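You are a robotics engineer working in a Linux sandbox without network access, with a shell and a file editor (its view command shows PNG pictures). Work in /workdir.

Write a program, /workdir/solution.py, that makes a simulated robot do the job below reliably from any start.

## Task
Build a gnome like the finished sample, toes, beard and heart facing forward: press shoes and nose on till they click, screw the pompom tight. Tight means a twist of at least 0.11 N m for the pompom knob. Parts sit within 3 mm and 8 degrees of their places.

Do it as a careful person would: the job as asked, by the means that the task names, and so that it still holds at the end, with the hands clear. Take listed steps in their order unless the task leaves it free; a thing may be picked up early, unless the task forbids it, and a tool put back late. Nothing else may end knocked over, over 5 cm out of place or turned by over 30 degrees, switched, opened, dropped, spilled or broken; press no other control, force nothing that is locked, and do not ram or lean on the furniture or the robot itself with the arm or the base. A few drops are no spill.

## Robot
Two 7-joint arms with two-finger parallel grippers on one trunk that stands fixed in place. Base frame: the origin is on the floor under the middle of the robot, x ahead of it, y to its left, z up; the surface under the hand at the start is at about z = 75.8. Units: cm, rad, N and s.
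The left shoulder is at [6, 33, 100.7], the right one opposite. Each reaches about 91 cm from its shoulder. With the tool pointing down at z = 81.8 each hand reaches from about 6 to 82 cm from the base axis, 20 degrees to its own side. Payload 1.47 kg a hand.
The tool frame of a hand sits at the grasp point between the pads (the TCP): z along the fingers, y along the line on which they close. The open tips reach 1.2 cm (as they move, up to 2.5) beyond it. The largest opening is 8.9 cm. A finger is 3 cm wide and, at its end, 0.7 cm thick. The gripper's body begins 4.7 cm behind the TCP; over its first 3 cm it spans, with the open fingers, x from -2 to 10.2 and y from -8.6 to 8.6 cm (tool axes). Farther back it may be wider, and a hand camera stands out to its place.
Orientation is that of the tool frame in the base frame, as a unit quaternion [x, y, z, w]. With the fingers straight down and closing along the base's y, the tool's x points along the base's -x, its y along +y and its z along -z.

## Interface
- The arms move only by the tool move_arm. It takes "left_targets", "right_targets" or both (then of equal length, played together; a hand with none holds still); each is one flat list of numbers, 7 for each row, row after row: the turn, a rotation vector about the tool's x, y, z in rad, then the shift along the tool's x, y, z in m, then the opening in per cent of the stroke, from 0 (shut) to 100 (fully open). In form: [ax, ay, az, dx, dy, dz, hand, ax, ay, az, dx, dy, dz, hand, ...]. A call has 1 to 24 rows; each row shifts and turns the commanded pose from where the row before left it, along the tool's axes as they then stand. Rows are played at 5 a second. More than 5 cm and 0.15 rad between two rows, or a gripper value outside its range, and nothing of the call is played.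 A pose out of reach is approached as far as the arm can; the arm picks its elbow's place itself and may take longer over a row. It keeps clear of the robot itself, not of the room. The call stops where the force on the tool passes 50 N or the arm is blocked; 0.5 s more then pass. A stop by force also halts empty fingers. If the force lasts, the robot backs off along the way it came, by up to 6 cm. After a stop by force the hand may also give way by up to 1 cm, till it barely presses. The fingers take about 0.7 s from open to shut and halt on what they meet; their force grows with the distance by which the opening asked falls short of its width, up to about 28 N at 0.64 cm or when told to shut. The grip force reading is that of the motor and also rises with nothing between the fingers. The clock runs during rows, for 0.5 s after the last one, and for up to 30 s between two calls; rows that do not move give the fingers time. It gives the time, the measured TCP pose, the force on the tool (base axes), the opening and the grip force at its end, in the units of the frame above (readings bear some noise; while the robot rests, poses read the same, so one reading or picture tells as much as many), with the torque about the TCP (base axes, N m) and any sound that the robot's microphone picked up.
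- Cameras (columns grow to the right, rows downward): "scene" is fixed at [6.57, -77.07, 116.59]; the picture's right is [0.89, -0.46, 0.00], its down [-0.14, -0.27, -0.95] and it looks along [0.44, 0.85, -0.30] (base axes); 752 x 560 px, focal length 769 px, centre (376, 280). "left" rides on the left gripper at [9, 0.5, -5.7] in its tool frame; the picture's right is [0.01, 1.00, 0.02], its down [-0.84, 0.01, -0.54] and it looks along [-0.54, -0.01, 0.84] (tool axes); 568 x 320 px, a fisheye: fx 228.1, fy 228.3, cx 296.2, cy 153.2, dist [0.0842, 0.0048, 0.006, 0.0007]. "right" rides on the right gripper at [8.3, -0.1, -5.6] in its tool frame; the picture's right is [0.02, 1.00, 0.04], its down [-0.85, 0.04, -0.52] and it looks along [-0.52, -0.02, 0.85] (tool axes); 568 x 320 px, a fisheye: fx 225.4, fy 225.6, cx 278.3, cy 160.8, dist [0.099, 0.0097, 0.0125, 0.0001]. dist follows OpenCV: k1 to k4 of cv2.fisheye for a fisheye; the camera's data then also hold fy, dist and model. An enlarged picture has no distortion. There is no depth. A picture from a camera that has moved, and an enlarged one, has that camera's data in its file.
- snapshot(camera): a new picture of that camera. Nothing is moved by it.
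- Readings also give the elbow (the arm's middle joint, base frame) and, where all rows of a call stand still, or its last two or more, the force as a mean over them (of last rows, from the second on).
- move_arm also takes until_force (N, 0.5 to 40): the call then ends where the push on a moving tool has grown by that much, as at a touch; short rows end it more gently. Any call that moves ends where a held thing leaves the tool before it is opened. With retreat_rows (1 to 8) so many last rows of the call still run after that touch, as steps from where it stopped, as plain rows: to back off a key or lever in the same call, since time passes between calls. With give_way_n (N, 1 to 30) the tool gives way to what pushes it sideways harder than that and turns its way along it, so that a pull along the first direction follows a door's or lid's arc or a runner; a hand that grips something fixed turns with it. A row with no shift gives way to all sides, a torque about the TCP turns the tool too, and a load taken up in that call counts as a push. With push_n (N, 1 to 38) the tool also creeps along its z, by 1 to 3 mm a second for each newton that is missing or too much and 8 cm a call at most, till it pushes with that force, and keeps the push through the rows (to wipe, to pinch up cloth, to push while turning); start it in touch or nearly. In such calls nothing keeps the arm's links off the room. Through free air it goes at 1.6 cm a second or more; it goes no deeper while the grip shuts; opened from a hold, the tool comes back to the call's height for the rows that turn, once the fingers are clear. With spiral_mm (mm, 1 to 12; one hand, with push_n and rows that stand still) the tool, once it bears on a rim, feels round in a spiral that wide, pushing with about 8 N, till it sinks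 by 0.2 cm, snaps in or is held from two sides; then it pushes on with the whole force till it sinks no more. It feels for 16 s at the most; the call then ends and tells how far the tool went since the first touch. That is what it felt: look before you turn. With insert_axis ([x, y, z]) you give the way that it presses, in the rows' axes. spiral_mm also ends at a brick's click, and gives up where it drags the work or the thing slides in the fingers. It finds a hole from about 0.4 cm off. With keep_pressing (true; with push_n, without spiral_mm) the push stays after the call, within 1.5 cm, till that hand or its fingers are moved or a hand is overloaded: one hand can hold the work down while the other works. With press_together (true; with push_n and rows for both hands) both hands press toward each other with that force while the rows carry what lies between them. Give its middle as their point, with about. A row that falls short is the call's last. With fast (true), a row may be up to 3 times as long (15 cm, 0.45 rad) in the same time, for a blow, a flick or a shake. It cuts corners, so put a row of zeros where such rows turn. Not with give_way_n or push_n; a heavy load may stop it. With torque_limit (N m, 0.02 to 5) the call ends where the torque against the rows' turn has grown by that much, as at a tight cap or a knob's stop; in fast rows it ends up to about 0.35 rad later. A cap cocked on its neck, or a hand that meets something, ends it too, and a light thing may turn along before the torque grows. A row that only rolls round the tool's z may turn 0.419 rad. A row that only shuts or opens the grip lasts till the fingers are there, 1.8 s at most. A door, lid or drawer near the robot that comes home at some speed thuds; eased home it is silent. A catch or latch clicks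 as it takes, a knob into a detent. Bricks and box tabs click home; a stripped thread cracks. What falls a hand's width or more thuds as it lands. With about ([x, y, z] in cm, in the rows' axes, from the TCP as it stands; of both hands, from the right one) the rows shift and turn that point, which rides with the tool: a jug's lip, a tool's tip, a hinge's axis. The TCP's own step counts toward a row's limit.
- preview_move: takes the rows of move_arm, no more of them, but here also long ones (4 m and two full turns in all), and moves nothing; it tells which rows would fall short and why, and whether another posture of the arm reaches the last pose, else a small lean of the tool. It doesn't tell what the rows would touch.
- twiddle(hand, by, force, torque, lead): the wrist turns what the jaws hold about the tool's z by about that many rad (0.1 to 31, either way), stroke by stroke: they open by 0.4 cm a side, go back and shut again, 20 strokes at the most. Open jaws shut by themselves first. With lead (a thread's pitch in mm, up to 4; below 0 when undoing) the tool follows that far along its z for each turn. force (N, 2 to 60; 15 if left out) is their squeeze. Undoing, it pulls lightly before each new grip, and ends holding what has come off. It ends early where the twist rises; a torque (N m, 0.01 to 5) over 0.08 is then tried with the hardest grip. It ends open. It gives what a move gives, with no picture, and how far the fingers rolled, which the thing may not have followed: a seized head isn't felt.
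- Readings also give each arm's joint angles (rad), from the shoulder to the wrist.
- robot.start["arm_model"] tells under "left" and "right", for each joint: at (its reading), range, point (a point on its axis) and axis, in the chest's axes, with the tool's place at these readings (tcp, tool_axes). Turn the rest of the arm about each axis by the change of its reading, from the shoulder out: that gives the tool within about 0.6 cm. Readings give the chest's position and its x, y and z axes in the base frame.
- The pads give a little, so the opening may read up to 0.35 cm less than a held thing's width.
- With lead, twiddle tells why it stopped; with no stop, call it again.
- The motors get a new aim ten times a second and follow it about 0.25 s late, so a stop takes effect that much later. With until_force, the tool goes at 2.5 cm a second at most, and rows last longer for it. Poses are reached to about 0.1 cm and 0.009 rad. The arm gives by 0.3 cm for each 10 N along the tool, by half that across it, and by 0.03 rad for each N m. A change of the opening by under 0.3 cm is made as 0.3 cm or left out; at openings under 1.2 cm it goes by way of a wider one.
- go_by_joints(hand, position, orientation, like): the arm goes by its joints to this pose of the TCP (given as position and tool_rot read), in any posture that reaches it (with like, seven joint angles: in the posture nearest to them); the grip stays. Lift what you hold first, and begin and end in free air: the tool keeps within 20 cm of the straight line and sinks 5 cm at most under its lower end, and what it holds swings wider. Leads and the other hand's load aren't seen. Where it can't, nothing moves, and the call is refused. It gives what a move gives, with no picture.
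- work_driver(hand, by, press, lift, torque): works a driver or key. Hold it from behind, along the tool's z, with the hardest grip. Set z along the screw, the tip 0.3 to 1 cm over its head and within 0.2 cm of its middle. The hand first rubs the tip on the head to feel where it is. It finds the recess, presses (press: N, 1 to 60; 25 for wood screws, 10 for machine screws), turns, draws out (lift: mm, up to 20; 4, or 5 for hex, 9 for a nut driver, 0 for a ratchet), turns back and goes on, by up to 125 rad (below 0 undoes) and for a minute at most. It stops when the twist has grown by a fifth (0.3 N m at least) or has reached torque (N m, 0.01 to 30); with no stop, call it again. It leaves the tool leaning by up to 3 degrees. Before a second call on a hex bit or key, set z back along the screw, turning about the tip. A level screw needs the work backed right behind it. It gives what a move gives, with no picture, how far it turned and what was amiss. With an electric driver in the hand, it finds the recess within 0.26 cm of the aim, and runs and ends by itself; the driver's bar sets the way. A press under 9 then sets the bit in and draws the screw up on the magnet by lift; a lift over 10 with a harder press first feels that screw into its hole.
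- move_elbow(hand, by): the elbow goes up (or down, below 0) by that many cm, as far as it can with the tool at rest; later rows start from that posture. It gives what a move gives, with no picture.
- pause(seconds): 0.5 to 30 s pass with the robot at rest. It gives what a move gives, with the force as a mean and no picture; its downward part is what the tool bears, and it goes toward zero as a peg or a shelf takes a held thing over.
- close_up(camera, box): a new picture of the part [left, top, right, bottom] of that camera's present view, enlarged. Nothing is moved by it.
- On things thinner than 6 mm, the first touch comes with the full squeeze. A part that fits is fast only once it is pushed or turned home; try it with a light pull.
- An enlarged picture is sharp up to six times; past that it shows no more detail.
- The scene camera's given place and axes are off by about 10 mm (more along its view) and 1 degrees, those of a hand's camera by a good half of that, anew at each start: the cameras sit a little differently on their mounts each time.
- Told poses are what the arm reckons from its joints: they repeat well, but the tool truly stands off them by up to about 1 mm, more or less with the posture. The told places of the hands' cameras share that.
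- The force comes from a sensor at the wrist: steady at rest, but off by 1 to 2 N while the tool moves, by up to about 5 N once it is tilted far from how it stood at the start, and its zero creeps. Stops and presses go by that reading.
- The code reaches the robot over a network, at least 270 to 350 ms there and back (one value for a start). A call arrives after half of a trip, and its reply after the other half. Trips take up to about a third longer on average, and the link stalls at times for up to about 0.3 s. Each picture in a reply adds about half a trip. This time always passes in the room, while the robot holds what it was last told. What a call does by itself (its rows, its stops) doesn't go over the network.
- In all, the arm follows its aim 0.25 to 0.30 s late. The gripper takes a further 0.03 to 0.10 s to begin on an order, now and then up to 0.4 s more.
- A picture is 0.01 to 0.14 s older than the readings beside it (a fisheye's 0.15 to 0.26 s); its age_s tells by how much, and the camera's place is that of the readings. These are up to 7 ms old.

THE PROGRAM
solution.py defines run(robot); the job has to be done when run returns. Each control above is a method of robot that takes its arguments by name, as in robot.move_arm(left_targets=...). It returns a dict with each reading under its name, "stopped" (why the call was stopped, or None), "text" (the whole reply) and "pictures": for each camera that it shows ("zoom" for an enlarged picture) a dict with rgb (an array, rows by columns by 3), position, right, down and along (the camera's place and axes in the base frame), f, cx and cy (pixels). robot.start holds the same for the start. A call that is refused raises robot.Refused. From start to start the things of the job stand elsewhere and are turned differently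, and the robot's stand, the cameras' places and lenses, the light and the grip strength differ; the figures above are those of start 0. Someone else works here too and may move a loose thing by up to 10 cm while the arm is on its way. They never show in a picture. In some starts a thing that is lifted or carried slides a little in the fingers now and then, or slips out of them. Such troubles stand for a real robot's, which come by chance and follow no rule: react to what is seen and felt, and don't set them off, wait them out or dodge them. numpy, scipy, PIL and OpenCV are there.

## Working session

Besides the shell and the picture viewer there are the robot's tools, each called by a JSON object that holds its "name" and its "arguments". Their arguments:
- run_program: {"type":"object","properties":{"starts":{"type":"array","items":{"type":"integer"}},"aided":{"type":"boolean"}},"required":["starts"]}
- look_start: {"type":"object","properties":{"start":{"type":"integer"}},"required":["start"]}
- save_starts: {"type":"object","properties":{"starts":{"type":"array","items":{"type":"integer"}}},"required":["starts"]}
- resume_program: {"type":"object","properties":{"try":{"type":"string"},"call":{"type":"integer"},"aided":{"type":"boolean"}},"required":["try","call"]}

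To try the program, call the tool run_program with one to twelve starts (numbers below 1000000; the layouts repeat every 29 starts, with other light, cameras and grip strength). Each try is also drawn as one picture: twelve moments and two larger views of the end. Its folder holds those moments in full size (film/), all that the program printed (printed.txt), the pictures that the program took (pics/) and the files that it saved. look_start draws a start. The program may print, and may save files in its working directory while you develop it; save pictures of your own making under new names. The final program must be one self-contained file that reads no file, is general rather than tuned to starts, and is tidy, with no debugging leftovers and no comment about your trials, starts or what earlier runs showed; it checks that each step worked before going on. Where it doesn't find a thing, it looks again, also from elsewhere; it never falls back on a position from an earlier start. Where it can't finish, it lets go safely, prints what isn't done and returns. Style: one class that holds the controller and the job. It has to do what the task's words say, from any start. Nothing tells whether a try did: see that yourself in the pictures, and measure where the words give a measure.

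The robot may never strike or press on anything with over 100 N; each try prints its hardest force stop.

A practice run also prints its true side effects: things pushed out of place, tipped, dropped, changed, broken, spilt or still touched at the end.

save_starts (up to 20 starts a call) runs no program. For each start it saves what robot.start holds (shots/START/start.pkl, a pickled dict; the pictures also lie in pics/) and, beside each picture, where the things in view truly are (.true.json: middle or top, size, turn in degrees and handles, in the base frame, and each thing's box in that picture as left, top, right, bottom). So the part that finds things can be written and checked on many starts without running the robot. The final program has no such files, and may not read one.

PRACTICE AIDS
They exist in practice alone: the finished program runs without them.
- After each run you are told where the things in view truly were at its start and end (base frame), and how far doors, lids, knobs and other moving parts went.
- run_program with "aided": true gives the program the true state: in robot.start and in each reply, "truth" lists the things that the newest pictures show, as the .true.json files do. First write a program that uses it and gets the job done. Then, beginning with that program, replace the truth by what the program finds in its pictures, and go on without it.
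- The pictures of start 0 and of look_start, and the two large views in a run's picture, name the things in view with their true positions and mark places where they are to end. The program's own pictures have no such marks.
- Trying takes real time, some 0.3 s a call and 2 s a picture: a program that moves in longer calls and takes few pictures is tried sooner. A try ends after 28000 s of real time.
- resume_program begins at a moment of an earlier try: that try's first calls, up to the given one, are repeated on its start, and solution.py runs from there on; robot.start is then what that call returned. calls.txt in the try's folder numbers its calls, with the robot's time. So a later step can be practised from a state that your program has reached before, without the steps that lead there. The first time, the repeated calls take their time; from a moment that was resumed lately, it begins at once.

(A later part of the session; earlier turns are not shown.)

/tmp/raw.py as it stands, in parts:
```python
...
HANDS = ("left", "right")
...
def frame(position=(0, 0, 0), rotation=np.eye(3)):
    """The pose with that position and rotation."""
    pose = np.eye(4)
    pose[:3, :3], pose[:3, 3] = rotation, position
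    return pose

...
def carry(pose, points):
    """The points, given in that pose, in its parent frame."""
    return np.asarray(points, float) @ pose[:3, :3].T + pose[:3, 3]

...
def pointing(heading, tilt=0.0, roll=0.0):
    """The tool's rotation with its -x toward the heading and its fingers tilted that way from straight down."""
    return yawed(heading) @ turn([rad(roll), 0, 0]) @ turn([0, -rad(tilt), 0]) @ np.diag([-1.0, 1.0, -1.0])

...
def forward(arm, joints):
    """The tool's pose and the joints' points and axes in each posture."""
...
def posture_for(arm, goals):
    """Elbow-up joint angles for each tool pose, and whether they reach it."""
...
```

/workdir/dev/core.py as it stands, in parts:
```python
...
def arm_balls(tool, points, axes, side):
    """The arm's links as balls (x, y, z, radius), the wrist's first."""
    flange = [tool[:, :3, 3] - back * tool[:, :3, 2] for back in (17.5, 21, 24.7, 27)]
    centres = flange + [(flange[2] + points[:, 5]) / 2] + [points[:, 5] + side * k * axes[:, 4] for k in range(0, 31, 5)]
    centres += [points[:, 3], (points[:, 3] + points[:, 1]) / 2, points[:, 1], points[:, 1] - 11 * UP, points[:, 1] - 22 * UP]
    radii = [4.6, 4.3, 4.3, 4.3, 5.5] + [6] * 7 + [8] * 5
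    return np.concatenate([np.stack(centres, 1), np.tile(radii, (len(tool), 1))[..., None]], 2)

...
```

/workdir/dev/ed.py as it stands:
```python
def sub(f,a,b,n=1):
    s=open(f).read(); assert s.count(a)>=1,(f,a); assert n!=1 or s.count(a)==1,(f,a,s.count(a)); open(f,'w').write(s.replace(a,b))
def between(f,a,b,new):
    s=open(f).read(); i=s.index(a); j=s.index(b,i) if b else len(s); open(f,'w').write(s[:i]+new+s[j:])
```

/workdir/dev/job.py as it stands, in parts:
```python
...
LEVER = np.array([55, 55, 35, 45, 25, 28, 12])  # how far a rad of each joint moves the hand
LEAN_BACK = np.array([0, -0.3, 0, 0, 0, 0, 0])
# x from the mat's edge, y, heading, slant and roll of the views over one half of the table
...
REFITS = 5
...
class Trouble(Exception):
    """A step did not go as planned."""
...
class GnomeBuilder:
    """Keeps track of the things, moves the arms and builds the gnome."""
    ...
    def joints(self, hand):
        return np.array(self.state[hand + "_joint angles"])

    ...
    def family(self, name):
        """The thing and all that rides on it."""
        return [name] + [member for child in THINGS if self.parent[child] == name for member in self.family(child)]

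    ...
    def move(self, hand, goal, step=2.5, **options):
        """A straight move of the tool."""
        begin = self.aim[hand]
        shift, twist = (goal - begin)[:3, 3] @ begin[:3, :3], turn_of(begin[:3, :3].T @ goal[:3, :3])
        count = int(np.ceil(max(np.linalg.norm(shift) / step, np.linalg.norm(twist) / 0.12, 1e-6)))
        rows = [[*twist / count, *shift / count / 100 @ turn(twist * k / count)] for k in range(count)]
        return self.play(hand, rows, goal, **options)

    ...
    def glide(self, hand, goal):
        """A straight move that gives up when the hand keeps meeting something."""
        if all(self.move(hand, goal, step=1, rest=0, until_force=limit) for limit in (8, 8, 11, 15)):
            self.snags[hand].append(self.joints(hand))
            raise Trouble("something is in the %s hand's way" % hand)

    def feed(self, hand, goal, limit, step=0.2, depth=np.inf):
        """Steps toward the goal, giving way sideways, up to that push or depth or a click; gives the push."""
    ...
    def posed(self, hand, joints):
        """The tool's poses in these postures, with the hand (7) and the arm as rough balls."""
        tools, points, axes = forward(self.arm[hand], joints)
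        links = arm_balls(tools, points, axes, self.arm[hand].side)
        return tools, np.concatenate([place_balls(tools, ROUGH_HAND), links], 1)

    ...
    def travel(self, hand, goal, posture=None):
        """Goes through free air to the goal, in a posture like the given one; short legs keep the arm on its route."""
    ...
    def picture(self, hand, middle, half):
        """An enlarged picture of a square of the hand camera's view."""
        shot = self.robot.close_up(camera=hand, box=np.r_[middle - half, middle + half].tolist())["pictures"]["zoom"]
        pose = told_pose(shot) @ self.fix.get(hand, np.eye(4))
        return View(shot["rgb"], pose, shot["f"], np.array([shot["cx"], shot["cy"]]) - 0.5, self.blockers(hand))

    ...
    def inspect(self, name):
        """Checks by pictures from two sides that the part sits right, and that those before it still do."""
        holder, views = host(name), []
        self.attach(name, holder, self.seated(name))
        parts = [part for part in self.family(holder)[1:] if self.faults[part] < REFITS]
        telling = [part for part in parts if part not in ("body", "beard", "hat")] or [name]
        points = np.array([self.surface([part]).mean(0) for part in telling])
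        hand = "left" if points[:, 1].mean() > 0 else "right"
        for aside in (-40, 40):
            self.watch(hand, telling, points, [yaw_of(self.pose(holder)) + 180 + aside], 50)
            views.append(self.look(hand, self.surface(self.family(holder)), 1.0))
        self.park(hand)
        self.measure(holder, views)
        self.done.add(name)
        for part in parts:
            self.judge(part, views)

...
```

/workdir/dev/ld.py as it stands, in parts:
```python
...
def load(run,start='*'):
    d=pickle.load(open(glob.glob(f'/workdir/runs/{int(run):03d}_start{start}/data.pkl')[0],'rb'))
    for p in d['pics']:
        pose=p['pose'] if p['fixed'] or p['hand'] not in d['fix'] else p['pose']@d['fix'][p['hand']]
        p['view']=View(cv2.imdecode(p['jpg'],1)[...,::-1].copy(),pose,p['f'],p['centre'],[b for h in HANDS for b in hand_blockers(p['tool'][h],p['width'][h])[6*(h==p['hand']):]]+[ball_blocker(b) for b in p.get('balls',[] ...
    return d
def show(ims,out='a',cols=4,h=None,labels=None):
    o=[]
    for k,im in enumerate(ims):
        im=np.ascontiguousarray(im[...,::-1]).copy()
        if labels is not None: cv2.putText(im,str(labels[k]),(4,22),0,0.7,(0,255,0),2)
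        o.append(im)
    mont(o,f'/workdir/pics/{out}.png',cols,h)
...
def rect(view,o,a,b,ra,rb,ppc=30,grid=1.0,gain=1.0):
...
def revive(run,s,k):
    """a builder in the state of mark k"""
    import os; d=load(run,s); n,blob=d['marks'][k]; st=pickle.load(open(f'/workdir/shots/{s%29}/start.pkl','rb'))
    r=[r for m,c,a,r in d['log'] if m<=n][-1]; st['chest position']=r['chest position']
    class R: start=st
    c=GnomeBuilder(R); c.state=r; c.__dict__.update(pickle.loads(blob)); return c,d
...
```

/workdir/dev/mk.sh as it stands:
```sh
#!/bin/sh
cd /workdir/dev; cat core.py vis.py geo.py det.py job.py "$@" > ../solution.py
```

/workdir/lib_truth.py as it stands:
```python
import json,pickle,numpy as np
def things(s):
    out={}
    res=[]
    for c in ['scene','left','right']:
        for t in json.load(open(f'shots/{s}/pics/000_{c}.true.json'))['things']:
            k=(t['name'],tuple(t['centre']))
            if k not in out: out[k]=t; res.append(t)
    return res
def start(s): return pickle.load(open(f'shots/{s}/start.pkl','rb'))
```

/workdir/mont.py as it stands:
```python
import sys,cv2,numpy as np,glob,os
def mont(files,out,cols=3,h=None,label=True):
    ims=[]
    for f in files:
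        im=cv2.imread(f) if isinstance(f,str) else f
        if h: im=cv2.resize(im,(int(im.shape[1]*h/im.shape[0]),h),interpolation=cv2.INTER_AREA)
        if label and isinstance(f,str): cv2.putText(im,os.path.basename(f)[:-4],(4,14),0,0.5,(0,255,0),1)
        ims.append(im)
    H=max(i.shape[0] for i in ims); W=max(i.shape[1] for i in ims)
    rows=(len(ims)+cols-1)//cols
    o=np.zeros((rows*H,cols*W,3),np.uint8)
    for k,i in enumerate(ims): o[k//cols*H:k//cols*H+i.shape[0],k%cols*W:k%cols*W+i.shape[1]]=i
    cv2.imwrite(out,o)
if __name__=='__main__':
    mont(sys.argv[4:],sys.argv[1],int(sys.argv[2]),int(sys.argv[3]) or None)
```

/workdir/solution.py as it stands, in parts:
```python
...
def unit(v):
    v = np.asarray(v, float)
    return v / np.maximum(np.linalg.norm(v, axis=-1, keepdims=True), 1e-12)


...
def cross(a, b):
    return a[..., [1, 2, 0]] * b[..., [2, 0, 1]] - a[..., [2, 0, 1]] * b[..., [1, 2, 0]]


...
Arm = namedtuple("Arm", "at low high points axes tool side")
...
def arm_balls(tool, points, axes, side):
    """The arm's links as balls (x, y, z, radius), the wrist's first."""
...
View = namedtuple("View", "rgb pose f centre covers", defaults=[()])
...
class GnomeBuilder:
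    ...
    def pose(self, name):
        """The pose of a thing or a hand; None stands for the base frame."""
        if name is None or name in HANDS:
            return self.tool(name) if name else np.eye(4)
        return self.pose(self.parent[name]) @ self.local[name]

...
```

```bash
cd /workdir/dev; cat > x_arm.py <<'EOF'

import pickle
def plan(c):
    arm=c.arm['right']; out=[]
    for q5 in (0,1.57,3.0,-1.57):
        q=np.array([0.25,-0.1,0,1.55,q5,0.5,0]); out.append(q)
    return out
def run(robot):
    c=GnomeBuilder(robot); c.floor=c.table+25; rec=[]
    qs=plan(c); arm=c.arm['right']
    tool,pts,ax=forward(arm,qs[0]); mid=pts[0,5]+0.15*(pts[0,3]-pts[0,5])
    rot=pointing(-90,90-32); eye=mid+[0,42,0]
    c.travel('left',frame(eye-rot@c.mount['left'][:3,3],rot))
    lens=c.lens['left']
    for q in qs:
        try: c.travel('right',forward(arm,q)[0][0],q)
        except Trouble as e: print(e); continue
        c.move('left',c.aim['left'])
        v=c.picture('left',np.array([lens['cx'],lens['cy']]),140)
        rec.append((c.joints('right'),tuple(v[:4]))); print(c.joints('right'))
    pickle.dump((tuple(arm),rec),open('arm.pkl','wb'))
EOF
cat > t_arm.py <<'EOF'
exec(open('ld.py').read()); exec(open('x_arm.py').read())
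st=pickle.load(open('/workdir/shots/0/start.pkl','rb'))
class R: start=st
c=GnomeBuilder(R)
for q in plan(c):
    t,p,a=forward(c.arm['right'],q); print(t[0,:3,3],t[0,:3,2],p[0,5],p[0,3],a[0,4],a[0,5])
mid=p[0,5]+0.15*(p[0,3]-p[0,5]);rot=pointing(-90,90-32); eye=mid+[0,42,0]
g=frame(eye-rot@c.mount['left'][:3,3],rot); print(g,posture_for(c.arm['left'],g[None]))
EOF
OMP_NUM_THREADS=1 python t_arm.py
```

```text
[ 65.22 -17.88 140.12] [ 0.9   0.23 -0.37] [ 40.28 -24.25 142.19] [  8.24 -32.43 130.37] [0.96 0.25 0.12] [-0.25  0.97 -0.  ]
[ 63.34 -13.04 145.24] [0.73 0.68 0.11] [ 40.28 -24.25 142.19] [  8.24 -32.43 130.37] [0.96 0.25 0.12] [-0.12 -0.03  0.99]
[ 63.84 -17.49 150.31] [0.77 0.27 0.58] [ 40.28 -24.25 142.19] [  8.24 -32.43 130.37] [0.96 0.25 0.12] [ 0.23 -0.96  0.14]
[ 65.89 -23.04 145.23] [ 0.96 -0.25  0.11] [ 40.28 -24.25 142.19] [  8.24 -32.43 130.37] [0.96 0.25 0.12] [ 0.12  0.03 -0.99]
[[ -0.     1.     0.    35.  ]
 [  0.53   0.    -0.85   7.01]
 [ -0.85   0.    -0.53 144.93]
 [  0.     0.     0.     1.  ]] (array([[ 0.28, -0.27, -0.09,  1.3 ,  0.98,  1.72,  2.12]]), array([ True]))
```

```bash
cd /workdir/dev; ./mk.sh x_arm.py
```

```text
(no output)
```

{"name": "run_program", "arguments": {"starts": [0], "aided": true}}

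```text
start 0: the program ran to its end; ended at 36 s after 23 calls; force stops 0; side effects: none; picture: runs/054_start0/film.png
truly, at the start (base frame, cm): log slice base middle [54.8, -3.2, 86.6], turned -36.0 degrees; gnome body middle [45.9, -26.7, 79.1], turned 22.0 degrees; gnome beard middle [51.1, 24.3, 81.8], turned -86.0 degrees; gnome hat middle [40.3, -18.7, 80.2], turned 97.0 degrees; heart pick middle [41.4, 16.9, 76.4], turned -32.0 degrees; gnome shoe middle [61.8, -27.5, 76.9], turned 178.0 degrees; gnome shoe middle [31.2, 25.2, 76.9], turned -10.0 degrees; gnome nose middle [43.1, 3.6, 76.8], turned -110.0 degrees; pompom knob middle [41.3, 25.4, 77.2], turned -176.0 degrees; finished sample gnome middle [43.0, 45.6, 87.3], turned -71.0 degrees; sample sign middle [31.3, 36.0, 77.8], turned -33.0 degrees; drying stand middle [50.7, 21.9, 79.9], turned -100.0 degrees; small wooden heart middle [67.5, 3.7, 76.7], turned 62.0 degrees; hot glue stick middle [63.7, 23.9, 76.7], turned 120.0 degrees; pliers middle [67.0, 35.5, 76.9], turned 137.0 degrees; round pin dish middle [68.7, 45.1, 77.0], turned 107.0 degrees
truly, at the end (base frame, cm): log slice base middle [54.8, -3.2, 86.6], turned -36.0 degrees; gnome body middle [45.9, -26.7, 79.1], turned 22.0 degrees; gnome beard middle [51.1, 24.3, 81.8], turned -86.0 degrees; gnome hat middle [40.3, -18.7, 80.2], turned 97.0 degrees; heart pick middle [41.4, 16.9, 76.4], turned -32.0 degrees; gnome shoe middle [61.8, -27.5, 76.9], turned 178.0 degrees; gnome shoe middle [31.2, 25.2, 76.9], turned -10.0 degrees; gnome nose middle [43.1, 3.6, 76.8], turned -110.0 degrees; pompom knob middle [41.3, 25.4, 77.2], turned -176.0 degrees
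[ 0.267 -0.099 -0.014  1.55  -0.012  0.501  0.009]
[ 0.41  -0.103 -0.145  1.552  1.562  0.483 -0.012]
[ 2.530e-01 -9.900e-02 -3.000e-03  1.550e+00  2.998e+00  5.010e-01
 -2.000e-03]
[ 0.098 -0.101  0.134  1.552 -1.559  0.482  0.005]
```

```bash
cd /workdir/dev; cp old/final_b.py ../solution.py; cat > t_arm2.py <<'EOF'
exec(open('ld.py').read())
arm,rec=pickle.load(open('/workdir/runs/054_start0/arm.pkl','rb')); arm=Arm(*arm); ims=[]
for q,v in rec:
    v=View(*v); t,p,a=forward(arm,q); B=arm_balls(t,p,a,arm.side)[0]
    # rectify on the plane through the forearm axis facing the camera
    e1=-arm.side*a[0,4]; n=unit(p[0,5]-v.pose[:3,3]); e2=unit(np.cross(n,e1)); e2*=np.sign(e2[2])
    ppc=16; ra,rb=(-36,14),(-16,16)
    im=rect(v,p[0,5],e1,e2,ra,rb,ppc,2)
    print('up = axis6*%.2f  cross*%.2f'%(e2@a[0,5],e2@np.cross(a[0,5],e1)))
    for b in B[:-3]:
        d=b[:3]-v.pose[:3,3]; m=np.cross(e1,e2); s=((p[0,5]-v.pose[:3,3])@m)/(d@m); X=v.pose[:3,3]+s*d-p[0,5]
        cv2.circle(im,(int((X@e1-ra[0])*ppc),int((rb[1]-X@e2)*ppc)),int(b[3]*s*ppc),(0,255,0),1)
    ims.append(im)
show(ims,cols=2)
EOF
OMP_NUM_THREADS=1 python t_arm2.py
```

```text
up = axis6*0.05  cross*-1.00
up = axis6*1.00  cross*0.07
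up = axis6*0.08  cross*1.00
up = axis6*-1.00  cross*-0.05
```

View /workdir/pics/a.png

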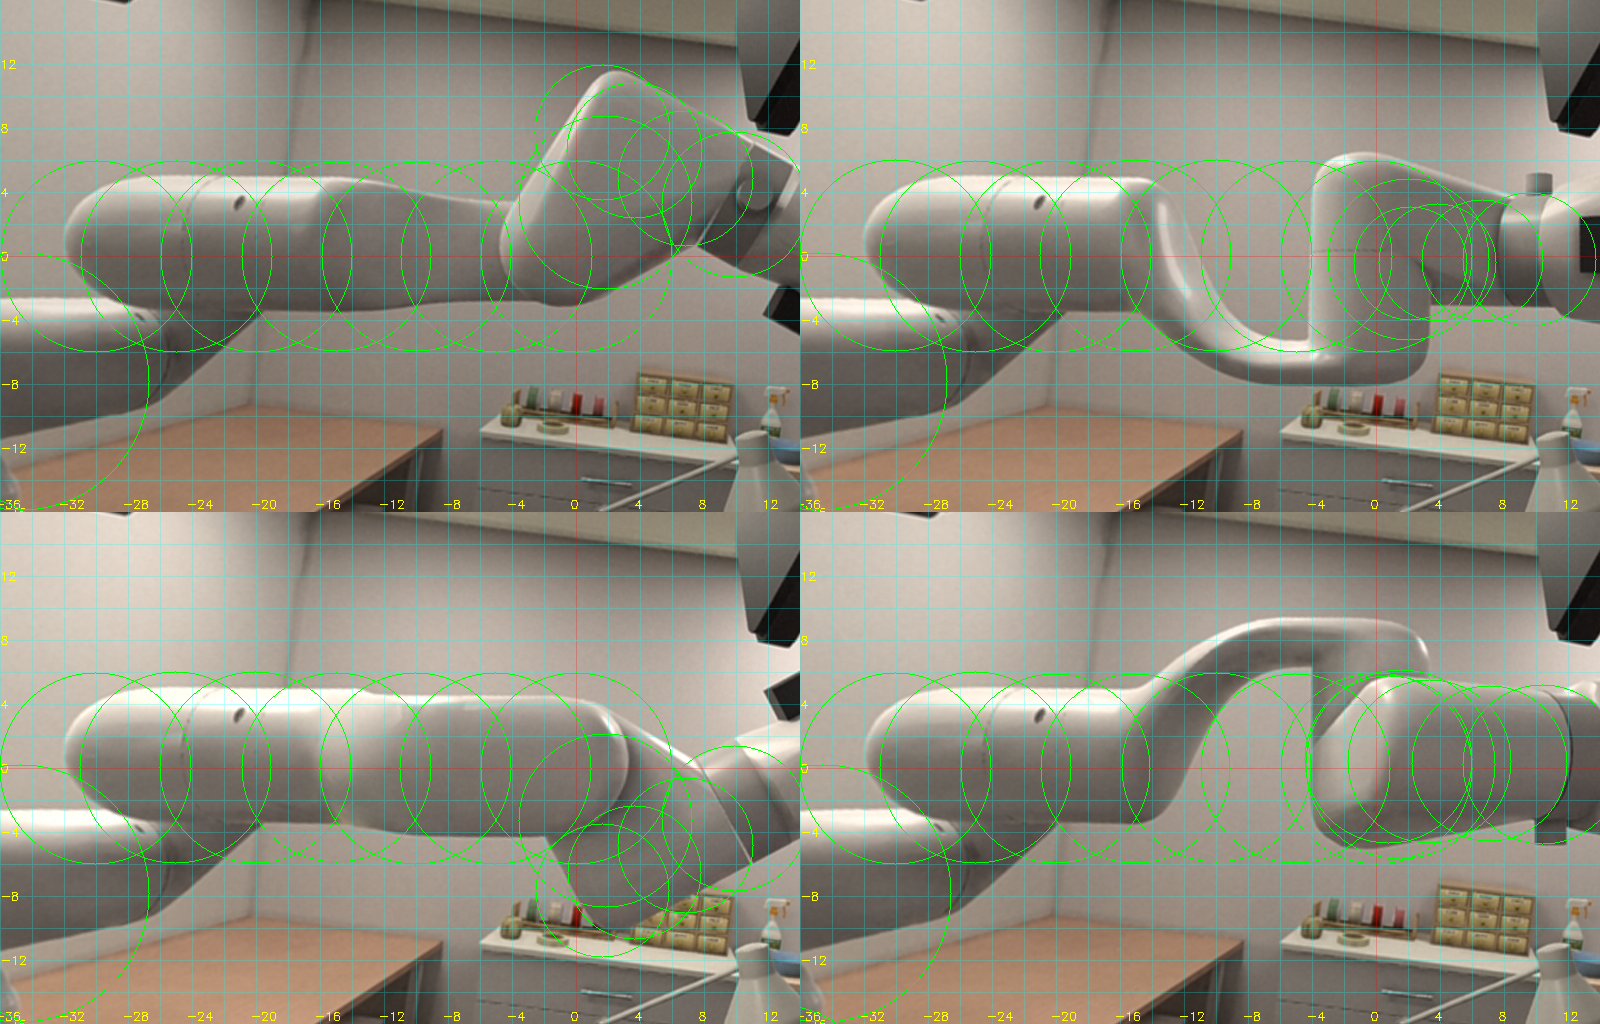

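```bash
cd /workdir/dev; cat > t_lean2.py <<'EOF'
exec(open('ld.py').read())
d=load(53,507); k=[i for i,m in enumerate(d['marks']) if m[0]==838][0]
c,d=revive(53,507,k)
r=[r for n,_,_,r in d['log'] if n==853][0]; c.state=r
t,p,a=forward(c.arm['right'],c.joints('right')); e=carry(c.pose('base'),[0,0,21.45])-p[0,5]
print('along forearm',e@a[0,4],'axis6',e@a[0,5],'cross',e@np.cross(a[0,5],a[0,4]))
for n,cc,arg,r in d['log']:
    if 849<=n<=860: print(n,cc,arg.get('until_force'),r['right_position'],r['stopped'],[k for k in r if not k.startswith(('left','right','chest'))], r.get('text','')[:0])
for h in HANDS: print(h,c.arm[h].axes.round(2))
EOF
OMP_NUM_THREADS=1 python t_lean2.py; grep -n "leant" ../runs/053_start507/*.txt | cut -c1-400 | head
sed -e "s/'right'/'RR'/g; s/'left'/'right'/g; s/'RR'/'left'/g; s/pointing(-90/pointing(90/; s/\[0,42,0\]/[0,-42,0]/" x_arm.py > x_arml.py; ./mk.sh x_arml.py
```

```text
along forearm 1.1516283571724946 axis6 -8.064295259449896 cross 2.269507015035348
849 move_arm None [47.71, -0.28, 85.77] None ['stopped', 't'] 
850 move_arm None [47.65, -0.34, 85.77] None ['stopped', 't'] 
851 move_arm 8 [47.47, 0.54, 79.95] None ['stopped', 't', 'the right forearm leant on something, up to 19 N'] 
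852 move_arm 8 [47.57, 0.52, 79.9] None ['stopped', 't', 'the right forearm leant on something, up to 39 N', 'hardest press of base, trunk or arm so far'] 
853 move_arm 11 [47.55, 0.54, 79.91] stopped in row 1 (right hand): the arm was blocked (forearm on something outside); the commanded pose is now the measured one ['stopped', 't', 'the right forearm leant on something, up to 56 N', 'hardest press of base, trunk or arm so far', 'stops so far', 'stopped in row 1 (right hand)'] 
854 move_arm 15 [47.38, 0.58, 79.91] None ['stopped', 't', 'the right forearm leant on something, up to 22 N', 'hardest press of base, trunk or arm so far', 'stops so far'] 
855 move_arm 8 [47.64, 0.68, 79.87] None ['stopped', 't', 'the right forearm leant on something, up to 28 N', 'hardest press of base, trunk or arm so far', 'stops so far'] 
856 move_arm 8 [47.69, 0.73, 79.96] stopped in row 2 (right hand): the arm was blocked (forearm on something outside); the commanded pose is now the measured one ['stopped', 't', 'the right forearm leant on something, up to 53 N', 'hardest press of base, trunk or arm so far', 'stops so far', 'stopped in row 2 (right hand)'] 
857 move_arm 11 [47.54, 0.75, 79.91] None ['stopped', 't', 'the right forearm leant on something, up to 29 N', 'hardest press of base, trunk or arm so far', 'stops so far'] 
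858 move_arm 15 [47.63, 0.77, 79.86] stopped in row 2 (right hand): the arm was blocked (forearm on something outside); the commanded pose is now the measured one ['stopped', 't', 'the right forearm leant on something, up to 53 N', 'hardest press of base, trunk or arm so far', 'stops so far', 'stopped in row 2 (right hand)'] 
859 move_arm None [47.63, 0.77, 79.85] None ['stopped', 't', 'the right forearm leant on something, up to 5 N', 'hardest press of base, trunk or arm so far', 'stops so far'] 
860 move_arm None [47.53, -0.33, 85.67] None ['stopped', 't', 'the right forearm leant on something, up to 5 N', 'hardest press of base, trunk or arm so far', 'stops so far'] 
left [[ 0.    0.   -1.  ]
 [ 0.58  0.82  0.  ]
 [ 0.09 -0.07 -0.99]
 [ 0.49  0.87 -0.01]
 [-0.83  0.47  0.3 ]
 [ 0.49  0.87 -0.  ]
 [ 0.   -0.    1.  ]]
right [[ 0.    0.    1.  ]
 [-0.91  0.41  0.  ]
 [-0.16 -0.35  0.92]
 [-0.49  0.84  0.23]
 [ 0.8   0.54 -0.27]
 [-0.56  0.83  0.  ]
 [-0.    0.   -1.  ]]
../runs/053_start507/log.txt:167:#851 t1358    move r [47.47  0.54 79.95] F [0.6, -0.4, -0.4] tw 0.03 w 2.39 the right forearm leant on something, up to 19 N
../runs/053_start507/log.txt:168:#852 t1359    move r [47.57  0.52 79.9 ] F [0.7, -0.3, -0.3] tw 0.02 w 2.39 the right forearm leant on something, up to 39 N hardest press of base, trunk or arm so far: 39 N
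../runs/053_start507/log.txt:169:#853 t1361    move r [47.55  0.54 79.91] F [0.4, -0.2, -0.4] tw 0.02 w 2.39 the right forearm leant on something, up to 56 N hardest press of base, trunk or arm so far: 56 N stopped in row 1 (right hand): the arm was blocked (forearm on something outside); the commanded pose is now t
../runs/053_start507/log.txt:170:#854 t1362    move r [47.38  0.58 79.91] F [0.6, -0.3, -0.2] tw 0.02 w 2.39 the right forearm leant on something, up to 22 N hardest press of base, trunk or arm so far: 56 N
../runs/053_start507/log.txt:171:#855 t1363    move r [47.64  0.68 79.87] F [0.6, -0.5, 0.1] tw 0.03 w 2.39 the right forearm leant on something, up to 28 N hardest press of base, trunk or arm so far: 56 N
../runs/053_start507/log.txt:172:#856 t1364    move r [47.69  0.73 79.96] F [0.5, -0.4, -0.5] tw 0.02 w 2.39 the right forearm leant on something, up to 53 N hardest press of base, trunk or arm so far: 56 N stopped in row 2 (right hand): the arm was blocked (forearm on something outside); the commanded pose is now t
../runs/053_start507/log.txt:173:#857 t1366    move r [47.54  0.75 79.91] F [0.6, -0.3, -0.4] tw 0.03 w 2.39 the right forearm leant on something, up to 29 N hardest press of base, trunk or arm so far: 56 N
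../runs/053_start507/log.txt:174:#858 t1368    move r [47.63  0.77 79.86] F [0.7, -0.4, 0.1] tw 0.02 w 2.39 the right forearm leant on something, up to 53 N hardest press of base, trunk or arm so far: 56 N stopped in row 2 (right hand): the arm was blocked (forearm on something outside); the commanded pose is now t
../runs/053_start507/log.txt:176:#859 t1368    move l [ 30.01  43.99 111.93] F [0.4, 1.5, 0.5] tw -0.04 w 6.4 the right forearm leant on something, up to 5 N hardest press of base, trunk or arm so far: 56 N
../runs/053_start507/log.txt:177:#860 t1370    move r [47.53 -0.33 85.67] F [0.5, -0.2, -0.5] tw 0.02 w 2.39 the right forearm leant on something, up to 5 N hardest press of base, trunk or arm so far: 56 N
```

{"name": "run_program", "arguments": {"starts": [0], "aided": true}}

```text
start 0: the program ran to its end; ended at 42 s after 25 calls; force stops 0; side effects: none; picture: runs/055_start0/film.png
truly, at the start (base frame, cm): log slice base middle [54.8, -3.2, 86.6], turned -36.0 degrees; gnome body middle [45.9, -26.7, 79.1], turned 22.0 degrees; gnome beard middle [51.1, 24.3, 81.8], turned -86.0 degrees; gnome hat middle [40.3, -18.7, 80.2], turned 97.0 degrees; heart pick middle [41.4, 16.9, 76.4], turned -32.0 degrees; gnome shoe middle [61.8, -27.5, 76.9], turned 178.0 degrees; gnome shoe middle [31.2, 25.2, 76.9], turned -10.0 degrees; gnome nose middle [43.1, 3.6, 76.8], turned -110.0 degrees; pompom knob middle [41.3, 25.4, 77.2], turned -176.0 degrees; finished sample gnome middle [43.0, 45.6, 87.3], turned -71.0 degrees; sample sign middle [31.3, 36.0, 77.8], turned -33.0 degrees; drying stand middle [50.7, 21.9, 79.9], turned -100.0 degrees; small wooden heart middle [67.5, 3.7, 76.7], turned 62.0 degrees; hot glue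 stick middle [63.7, 23.9, 76.7], turned 120.0 degrees; pliers middle [67.0, 35.5, 76.9], turned 137.0 degrees; round pin dish middle [68.7, 45.1, 77.0], turned 107.0 degrees
truly, at the end (base frame, cm): log slice base middle [54.8, -3.2, 86.6], turned -36.0 degrees; gnome body middle [45.9, -26.7, 79.1], turned 22.0 degrees; gnome beard middle [51.1, 24.3, 81.8], turned -86.0 degrees; gnome hat middle [40.3, -18.7, 80.2], turned 97.0 degrees; heart pick middle [41.4, 16.9, 76.4], turned -32.0 degrees; gnome shoe middle [61.8, -27.5, 76.9], turned 178.0 degrees; gnome shoe middle [31.2, 25.2, 76.9], turned -10.0 degrees; gnome nose middle [43.1, 3.6, 76.8], turned -110.0 degrees; pompom knob middle [41.3, 25.4, 77.2], turned -176.0 degrees
truly, parts that move: heat tool switch slides from 0 (shut) to 13 (open) mm: 0 at the start, 0 to 0 on the way, 0 at the end
[ 0.223 -0.101  0.026  1.553  0.007  0.494 -0.003]
[ 0.37  -0.099 -0.106  1.55   1.566  0.485 -0.009]
[ 0.377 -0.098 -0.117  1.543  3.004  0.49  -0.017]
[ 0.211 -0.101  0.037  1.552 -1.562  0.497 -0.003]
```

```bash
cd /workdir/dev; cp old/final_b.py ../solution.py; sed -i 's/054_start0/055_start0/; s/ppc=16/ppc=11/' t_arm2.py; OMP_NUM_THREADS=1 python t_arm2.py
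```

```text
up = axis6*-0.06  cross*-1.00
up = axis6*-1.00  cross*0.07
up = axis6*-0.06  cross*1.00
up = axis6*1.00  cross*-0.06
```

View /workdir/pics/a.png

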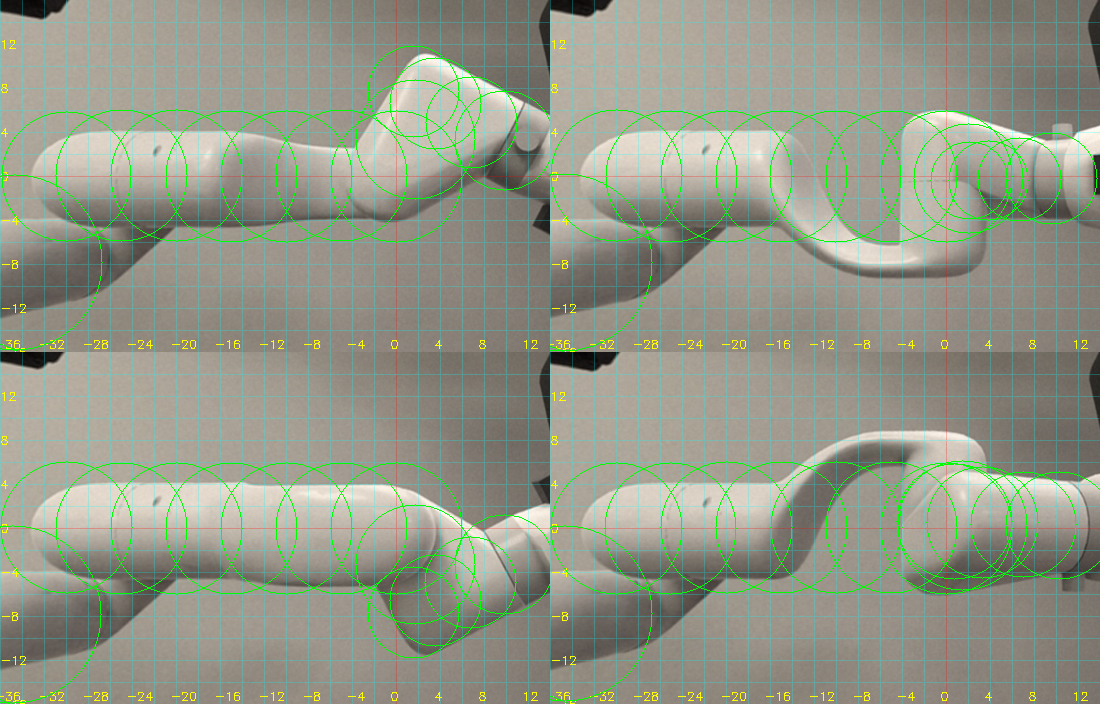

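```bash
cd /workdir/dev; grep -n "7:19\|7:20\|19:22\|:19\|19:\|7:\]\|:7\]" *.py | grep -v "^e[0-9]\|^t_\|^x" | cut -c1-170; cat mock.py | head -80; cat ed.py
```

```text
aid.py:47:        self.pics.append(dict(jpg=cv2.imencode('.jpg',v.rgb[...,::-1],[1,92])[1],pose=v.pose,f=v.f,centre=v.centre,tag='#%d'%self.n,hand=hand,tool={h:self.tool(
drop.py:1:BASES={0: [54.8, -3.2], 1: [55.2, -9.2], 2: [42.3, -12.8], 3: [52.0, 0.5], 4: [38.9, -27.7], 5: [53.3, -4.3], 6: [44.8, -19.9], 7: [51.3, 3.9], 8: [64.4, -5.0],
job.py:252:        neighbour[19:22, 3] += 5.5
job.py:253:        return np.minimum(ball_gap(balls, neighbour), ball_gap(balls[:, :7], balls[:, 19:]))
job.py:260:        outer = np.concatenate([place_balls(tools, fine), balls[:, 7:19]], 1)
job.py:349:        links = map(ball_blocker, self.posed(other, self.joints(other))[1][0, 7:20])
job.py:403:        costs += 4 * penalty(room(balls[:, :19], self.obstacles(), self.floor) - 1, 4)
job.py:624:                             room(balls[:, 7:19], tree, self.table), self.body_gap(hand, balls)])
job.py:780:        gaps = ball_gap(balls[:, 7:], self.posed(presser, second)[1][:, 7:])
import sys,os; sys.path.insert(0,'/workdir')
exec(compile(''.join(open(f'/workdir/dev/{f}.py').read() for f in 'core vis geo det job aid'.split()),'/workdir/solution.py','exec'))
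os.chdir('/workdir')
from lib_truth import things,start
class Robot:
    class Refused(Exception): pass
    def __init__(s,n):
        s.start=start(n); s.st=dict(s.start,left_grasp_force=25,right_grasp_force=25); s.arm={h:read_arm(s.start,h) for h in HANDS}; s.cmd={}; s.stop={h:0 for h in HANDS}; s.n=0
        for h in HANDS: s.put(h,forward(s.arm[h],np.array(s.st[h+'_joint angles']))[0][0],s.st[h+'_joint angles'])
    def put(s,h,pose,like):
        s.cmd[h]=pose; q=solve_joints(s.arm[h],pose[None],[like],8)[0][0]; p=forward(s.arm[h],q)[0][0]
        s.st={**s.st,h+'_joint angles':q,h+'_position':p[:3,3],h+'_tool_rot':Rotation.from_matrix(p[:3,:3]).as_quat(),'stopped':None}
        return s.st
    def go_by_joints(s,hand,position,like,orientation): s.n+=1; return s.put(hand,frame(position,Rotation.from_quat(orientation).as_matrix()),like)
    def move_arm(s,**a):
        h='left' if 'left_targets' in a else 'right'; s.n+=1
        for r in np.reshape(a[h+'_targets'],(-1,7)):
            s.cmd[h]=s.cmd[h]@frame(r[3:6]*100,turn(r[:3]))
            if abs(r[2])>.1: s.put(h,s.cmd[h],s.st[h+'_joint angles'])
        s.put(h,s.cmd[h],s.st[h+'_joint angles']); s.st[h+'_grip_width']=max(r[6]*FULL/100,s.stop[h])
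        if 'torque_limit' in a:
            s.turns=getattr(s,'turns',0)+1
            if s.turns>1: s.st['stopped']='torque'; s.st[h+'_ft_torque']=np.array([0,0,.3])
        return s.st
class Mock(GnomeBuilder):
    o=''
    def survey(c):
        P=truth_poses(things(c.s)); z=c.table=c.floor=P['base'][2,3]; cl=[]
        for h in HANDS: c.park(h)
        for n,p in P.items():
            if kind(n) in SHAPES and n in c.missing(): c.attach(n,None,p)
        if 'sign' in P: cl+=[carry(P['sign'],skin([block((0,0,2),np.array((1.1,4.5,2)))]))]
        if 'stand' in P: cl+=[carry(P['stand'],skin([block((0,0,.7),np.array((4,6.5,.7)))]))]
        c.clutter=np.vstack(cl); c.bench=ConvexHull([c.pose(n)[:2,3] for n in c.others('sample','stand',*c.missing())]).equations; c.attach('stand',None,P['beard']); c.clutter=np.vstack([c.clutter,outskirts(c.spots(2)[:,:2],z)])
        c.done|=set(c.missing())-{'sample'}
        if os.environ.get('TOUR'):
            c.floor=z+25
            for h in HANDS: c.edge[h]=np.clip(P['beard'][0,3]+8,52,80); c.fix[h]=np.eye(4); c.tour(h,0)
            c.floor=z
    def look(c,*a): return View(0,np.eye(4),0,0)
    def watch(c,h,n,p,hd,*a):
        super().watch(h,n,p,hd,*a); e=p.mean(0)-(c.tool(h)@c.mount[h])[:3,3]
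        if os.environ.get('W'): c.o+=' (%d %d)'%(min(abs((np.degrees(np.arctan2(e[1],e[0]))-w+180)%360-180) for w in hd),-np.degrees(np.arcsin(unit(e)[2])))
    def picture(c,*a): pass
    def sight(c,*a): pass
    def refine(c,name,*a,**k): return Fit(c.pose(name),0,1,9)
    def grasp(c,name,take):
        c.robot.stop[take.hand]=take.grasp.width; c.o+=' %s:%s%.1f'%(name[:3],take.hand[0],take.cost); super().grasp(name,take)
    def lay_back(c,hold): c.down=1; super().lay_back(hold); c.down=0
    def bring(c,name,give): super().bring(name,give); c.o+='>%.1f'%give.cost
    def let_go(c,h,way): super().let_go(h,way); c.robot.stop[h]=0
    def steady(c,h,**k): r=super().steady(h,**k); c.o+=' steady' if r else ' UNSTEADY'; return r
    def set_down(c,name,takes): c.o+=' ['; c.down=1; super().set_down(name,takes); c.down=0; c.o+=']'
    down=0
    def push_home(c,n,h): super().push_home(n,h); c.o+=' P%.0f'%np.degrees(np.arcsin(-c.pose(n)[:3,2]@c.aim[h][:3,0]))
    def insert(c,n,g):
        if n=='nose' or n[:2]=='sh': c.o+=' t%.0f'%np.degrees(np.arcsin(-g.grasp.tool[2,0]))
        if os.environ.get('MOVE') and n not in c.__dict__.setdefault('mv',set()): c.mv.add(n); raise Moved('m')
        super().insert(n,g)
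    def put_away(c,n,w):
        super().put_away(n,w); c.o+='B' if np.linalg.norm((c.pose(n)-c.taken[n])[:3,3])<.5 else 'N'
    def clear_to(c,h,g): r=super().clear_to(h,g); c.o+='' if r else "'"; return r
    def feed(c,h,goal,limit,step=.2,depth=0):
        ax=unit((goal-c.aim[h])[:3,3]); d=np.linalg.norm((goal-c.aim[h])[:3,3])
        d=d-.6 if c.down else min(d,c.height(c.load(h)[0])) if c.load(h) else .6*(limit<36)
        c.move(h,shifted(c.aim[h],d*ax)); c.clicks+=limit==36; return limit
if __name__=='__main__':
  for s in map(int,sys.argv[1:]):
    c=Mock(Robot(s)); c.s=s; t=time.time(); print=lambda *a:setattr(c,'o',c.o+' <%s>'%a)
    c.build()
    if os.environ.get('REDO'): c.o+=' REDO'; c.done-={'beard'}; c.build(); c.done-={'heart'}; c.build()
    sys.stdout.write(f'{s}{c.o} {c.robot.n} calls {time.time()-t:.0f}s\n'.replace(' <the gnome is built>',''))
def sub(f,a,b,n=1):
    s=open(f).read(); assert s.count(a)>=1,(f,a); assert n!=1 or s.count(a)==1,(f,a,s.count(a)); open(f,'w').write(s.replace(a,b))
def between(f,a,b,new):
    s=open(f).read(); i=s.index(a); j=s.index(b,i) if b else len(s); open(f,'w').write(s[:i]+new+s[j:])
```

```bash
cd /workdir/dev; cp job.py old/job_r53.py; cp core.py old/core_r53.py; cat > e22.py <<'EOF'
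from ed import *
sub('core.py','''    centres = flange + [(flange[2] + points[:, 5]) / 2] + [points[:, 5] + side * k * axes[:, 4] for k in range(0, 31, 5)]
''','''    forearm = [(0, 5.2), (4, 5.2), (8.5, 4.5)] + [(back, 0) for back in range(0, 31, 5)]  # it swings aside at the wrist
    centres = flange + [(flange[2] + points[:, 5]) / 2]
    centres += [points[:, 5] + side * (back * axes[:, 4] + aside * axes[:, 5]) for back, aside in forearm]
''')
sub('core.py','[4.6, 4.3, 4.3, 4.3, 5.5] + [6] * 7','[4.6, 4.3, 4.3, 4.3, 5.5] + [4.7] * 3 + [6] * 7')
sub('job.py','''LEAN_BACK =''','''WRIST, ELBOW = 7, 22  # where these come among the balls of a posed arm
LEAN_BACK =''')
sub('job.py','with the hand (7) and','with the hand and')
sub('job.py','neighbour[19:22, 3]','neighbour[ELBOW:ELBOW + 3, 3]')
sub('job.py','balls[:, :7], balls[:, 19:]','balls[:, :WRIST], balls[:, ELBOW:]')
sub('job.py','7:19','WRIST:ELBOW',2)
sub('job.py','7:20','WRIST:ELBOW + 1')
sub('job.py','balls[:, :19]','balls[:, :ELBOW]')
sub('job.py','[:, 7:]','[:, WRIST:]',2)
between('job.py','''        """A straight move that gives up when the hand keeps''','    def feed(','''        """A straight move that gives up when the arm touches something or the hand keeps meeting something."""
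        for limit in (8, 8, 11, 15):
            stopped = self.move(hand, goal, step=1, rest=0, until_force=limit)
            if "leant on" in self.state["text"]:
                break
            if not stopped:
                return
        self.snags[hand].append(self.joints(hand))
        raise Trouble("something is in the %s arm's way" % hand)

''')
sub('job.py','''        parts = [part for part in self.family(holder)[1:] if self.faults[part] < REFITS]
''','''        buried = ["body"] if self.parent["beard"] else []
        parts = [part for part in self.family(holder)[1:] if self.faults[part] < REFITS and part not in buried]
''')
sub('mock.py',"'stopped':None}","'stopped':None,'text':''}")
EOF
python e22.py; grep -o "7:20" aid.py; sed -i 's/7:20/7:23/' aid.py; grep -n "def call" -A14 aid.py | cut -c1-220
export OMP_NUM_THREADS=1; (python -u mock.py 14 0 1 2 3 4 5 6 7 8 9 10 11 12 13 > m1.txt 2>&1 &) ; (python -u mock.py $(seq 15 28) > m2.txt 2>&1 &); sleep 500; cat m1.txt m2.txt
```

```text
7:20
25:    def call(self,control,**a):
26-        self.n+=1
27-        try: stopped=super().call(control,**a)
28-        except Refusal as e: self.say('-- refused',e,a if control!='move_arm' else ''); raise
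29-        r=self.state
30-        self.log.append((self.n,control,a,{k:v for k,v in r.items() if k not in('pictures','text','truth')}))
31-        extra=[l[:110] for l in r['text'].split('\n') if l.strip() and not l.startswith(('stops so far','head pan','t:','left_','right_','chest','left joints','right joints'))]
32-        if extra:
33-            h=a.get('hand') or ('left' if 'left_targets' in a else 'right'); self.show(h,'   '+control[:4],extra)
34-        return stopped
35-    def show(self,h,tag='',extra=()):
36-        r=self.state
37-        self.say(tag,h[0],np.array(r[h+'_position']),'F',r[h+'_contact_force'],'tw %.2f'%self.twist(h),'w',r[h+'_grip_width'],*extra)
38-    def picture(self,hand,middle,half):
39-        zoom=self.robot.close_up
/workdir/solution.py:1156: RuntimeWarning: divide by zero encountered in scalar divide
  raise Trouble("out of the %s arm's reach" % hand)
14 sho:r0.4>1.0 t21 P21 sho:r0.4>1.0 t21 P21 bod:r0.0>0.2 bea:r0.3>0.9 nos:l0.0>0.0 t-0 P0 [>-0.1]B bea:l0.0>0.1' hea:r1.1>2.7' hat:r0.0>1.0 pom:l0.5>0.5 steady 450 calls 52s
0 sho:r0.4>1.0 t21 P21 sho:l0.6>1.5 t21 P21 bod:r0.0>0.1 bea:r0.3>0.8 nos:l0.0>0.0 t-0 P0 [>-0.4]B bea:l0.0>0.0' hea:l0.3>1.0'' hat:l0.0>1.0 pom:r0.0>0.0 steady 453 calls 63s
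1 sho:r1.2>2.5 t-7'' P-14 sho:r0.4>1.0 t21 P21 bod:r0.0>0.1 bea:r0.3>0.8 nos:l0.0>0.0 t-0'' P-0 [>-0.1]B bea:l0.0>0.1' hea:l1.0>2.6' hat:r0.0>1.0 pom:l0.0>0.0 steady 462 calls 53s
2 sho:l2.7'>3.3 t21 P21 [ sho:l1.1>2.7] sho:r0.8>1.4 t21 P21 bod:r0.0>0.2 bea:l0.3>1.3 nos:r0.1>0.0 t-0 P-0 [>-0.1]B bea:l0.0>0.1' hea:r0.3>1.5' hat:r0.5>1.1 pom:r0.0>0.0 steady 484 calls 59s
3 sho:r0.4>1.0 t21 P21 sho:r0.4>1.0 t21 P21 bod:r0.0>0.2 bea:r0.3>0.8 nos:l0.0>0.0 t-0 P-0 [>-0.3]B bea:l0.2>0.2' hea:r1.4>2.2' hat:r0.0>1.0 pom:r0.0>0.0 steady 424 calls 58s
4 sho:l1.2>2.9 t-7'' P-14 sho:l2.5>3.6 t21 P21 bod:r0.0>0.1 bea:l0.3>2.0 nos:r0.0>0.0 t-0 P0 [>0.6]B bea:l0.2>0.7' hea:r0.2>1.1' hat:r0.0>1.0 pom:r0.0>0.0 steady 454 calls 42s
5 sho:l0.4>1.1 t21 P21 sho:r0.4>1.0 t21 P21 bod:r0.0>0.2 bea:l0.2>0.7 nos:r0.0>0.0 t-0 P0 [>-0.1]B bea:l0.0>0.1' hea:l0.3>1.5' hat:r0.0>1.0 pom:r0.0>0.0 steady 457 calls 42s
6 sho:r1.0>2.4 t-7'' P-14 sho:r0.6>1.7 t21 P21 bod:r0.0>0.1 bea:r0.3>1.0 nos:l0.0>0.0 t-0' P-0 [>0.4]B bea:r0.2>0.2' hea:r0.3>1.0' hat:r0.5>1.2 pom:l0.3>0.5 steady 459 calls 51s
7 sho:r0.7>2.0 t-7'' P-14 sho:l0.4>1.0 t21 P21 bod:r0.0>0.1 bea:l0.3>1.0 nos:r0.0>0.0 t-0 P-0 [>-0.0]B bea:l0.2>0.2' hea:l0.3>1.5' hat:r0.0>1.0 pom:r0.0>0.0 steady 441 calls 44s
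8 sho:r2.5>4.4 t-14'' P-14 sho:r0.7>1.2 t21 P21 bod:r0.0>0.2 bea:l0.3>1.1 nos:r0.0>0.0 t-0 P-0 [>-0.1]B bea:l0.1>0.2' [ hea:r1.1'>2.4] hea:r0.2>1.8' hat:r0.5>1.1 pom:r0.5>0.5 steady 469 calls 31s
15 sho:l0.4>1.0 t21 P21 sho:r0.1>2.6 t7'' P14 bod:r0.0>0.2 bea:r0.3>0.9 nos:l0.0>0.0 t-0 P0 [>-0.2]B bea:l0.2>0.2'' hea:l0.3>1.0' hat:r0.0>1.0 pom:l0.0>0.0 steady 430 calls 46s
16 sho:r1.3>1.9 t21 P21 [ sho:l1.5'>2.4] sho:r0.4>1.0 t21 P21 bod:r0.0>0.1 bea:l1.1>1.9 nos:r0.0>0.0 t-0 P-0 [>0.4]B bea:r0.0>0.1' hea:r1.4>2.1' hat:r0.1>1.0 pom:r0.0>0.0 steady 480 calls 62s
17 sho:r1.4'>2.0 t21 P21 sho:r1.1>1.7 t21 P21 bod:r0.0>0.1 bea:r0.3>1.6 nos:l0.0>0.0 t-0 P0 [>0.3]B bea:r0.0>0.1' hea:r0.2>1.5' hat:r0.0>1.0 pom:l0.0>0.0 steady 446 calls 53s
18 sho:l0.4>1.0 t21 P21 sho:l0.4'>1.0 t21 P21 bod:r0.1>0.2 bea:l0.3>0.8 nos:r0.0>0.0 t-0 P-0 [>-0.1]B bea:l0.0>0.2' hea:r0.3>1.1' hat:l0.0>1.0 pom:r1.6>1.6 steady 459 calls 47s
19 sho:l0.7>2.0 t-7'' P-14 sho:r0.5>1.1 t21 P21 bod:r0.0>0.2 bea:l0.2>1.0 nos:r0.5>0.0 t12 P0 [>0.4]B bea:r0.0>0.1' hea:r1.2>2.0' hat:r0.2>1.1 pom:r0.0>0.0 steady 441 calls 63s
/workdir/solution.py:1156: RuntimeWarning: divide by zero encountered in scalar divide
  raise Trouble("out of the %s arm's reach" % hand)
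20 [ sho:l0.8>2.5] sho:l0.2>2.0 t14'' P14 sho:l0.4>1.3 t21 P21 bod:l0.0>0.2 bea:r0.5>1.2 nos:l0.0>0.0 t-0 P0 [>-0.3]B bea:l0.0>0.1' [ hea:l0.7>1.4] hea:l0.3>1.0' hat:r0.0>1.0 pom:r0.0>0.0 steady 478 calls 60s
21 sho:l0.5>1.1 t21 P21 sho:l1.0>2.8 t-7'' P-14 bod:r0.0>0.1 bea:l0.3>0.9 nos:r0.1>0.0 t-0 P-0 [>-0.3]B bea:r0.0>0.1' hea:r0.4>1.4' hat:r0.0>1.0 pom:r0.0>0.0 steady 423 calls 49s
22 sho:r0.4'>1.0 t21 P21 sho:r0.4>1.7 t14'' P14 bod:r0.0>0.1 [ nos:l0.0>-0.3] bea:l0.3>1.1 nos:r0.0>0.0 t-0'' P0 [>-0.3]B bea:l0.1>0.2' hea:r0.2>1.5' hat:r0.5>1.1 pom:r0.3>0.4 steady 474 calls 33s
23 sho:r2.8>4.1 t-7'' P-14 sho:l0.7>2.4 t-7'' P-14 bod:r0.0>0.1 bea:l0.3>1.2 nos:r0.0>0.0 t-0 P0 [>0.0]B bea:r0.2>0.3' hea:r0.2'>1.0' hat:r0.0>1.0 pom:l0.0>0.0 steady 419 calls 39s
24 sho:r1.1>1.7 t21 P21 sho:r0.2>1.6 t14'' P14 bod:r0.0>0.1 bea:l0.2>1.0 nos:r0.5>0.0 t12 P0 [>0.2]B bea:r0.3>0.3' hea:r0.2>1.0' hat:r0.0>1.0 pom:r0.0>0.0 steady 439 calls 34s
```

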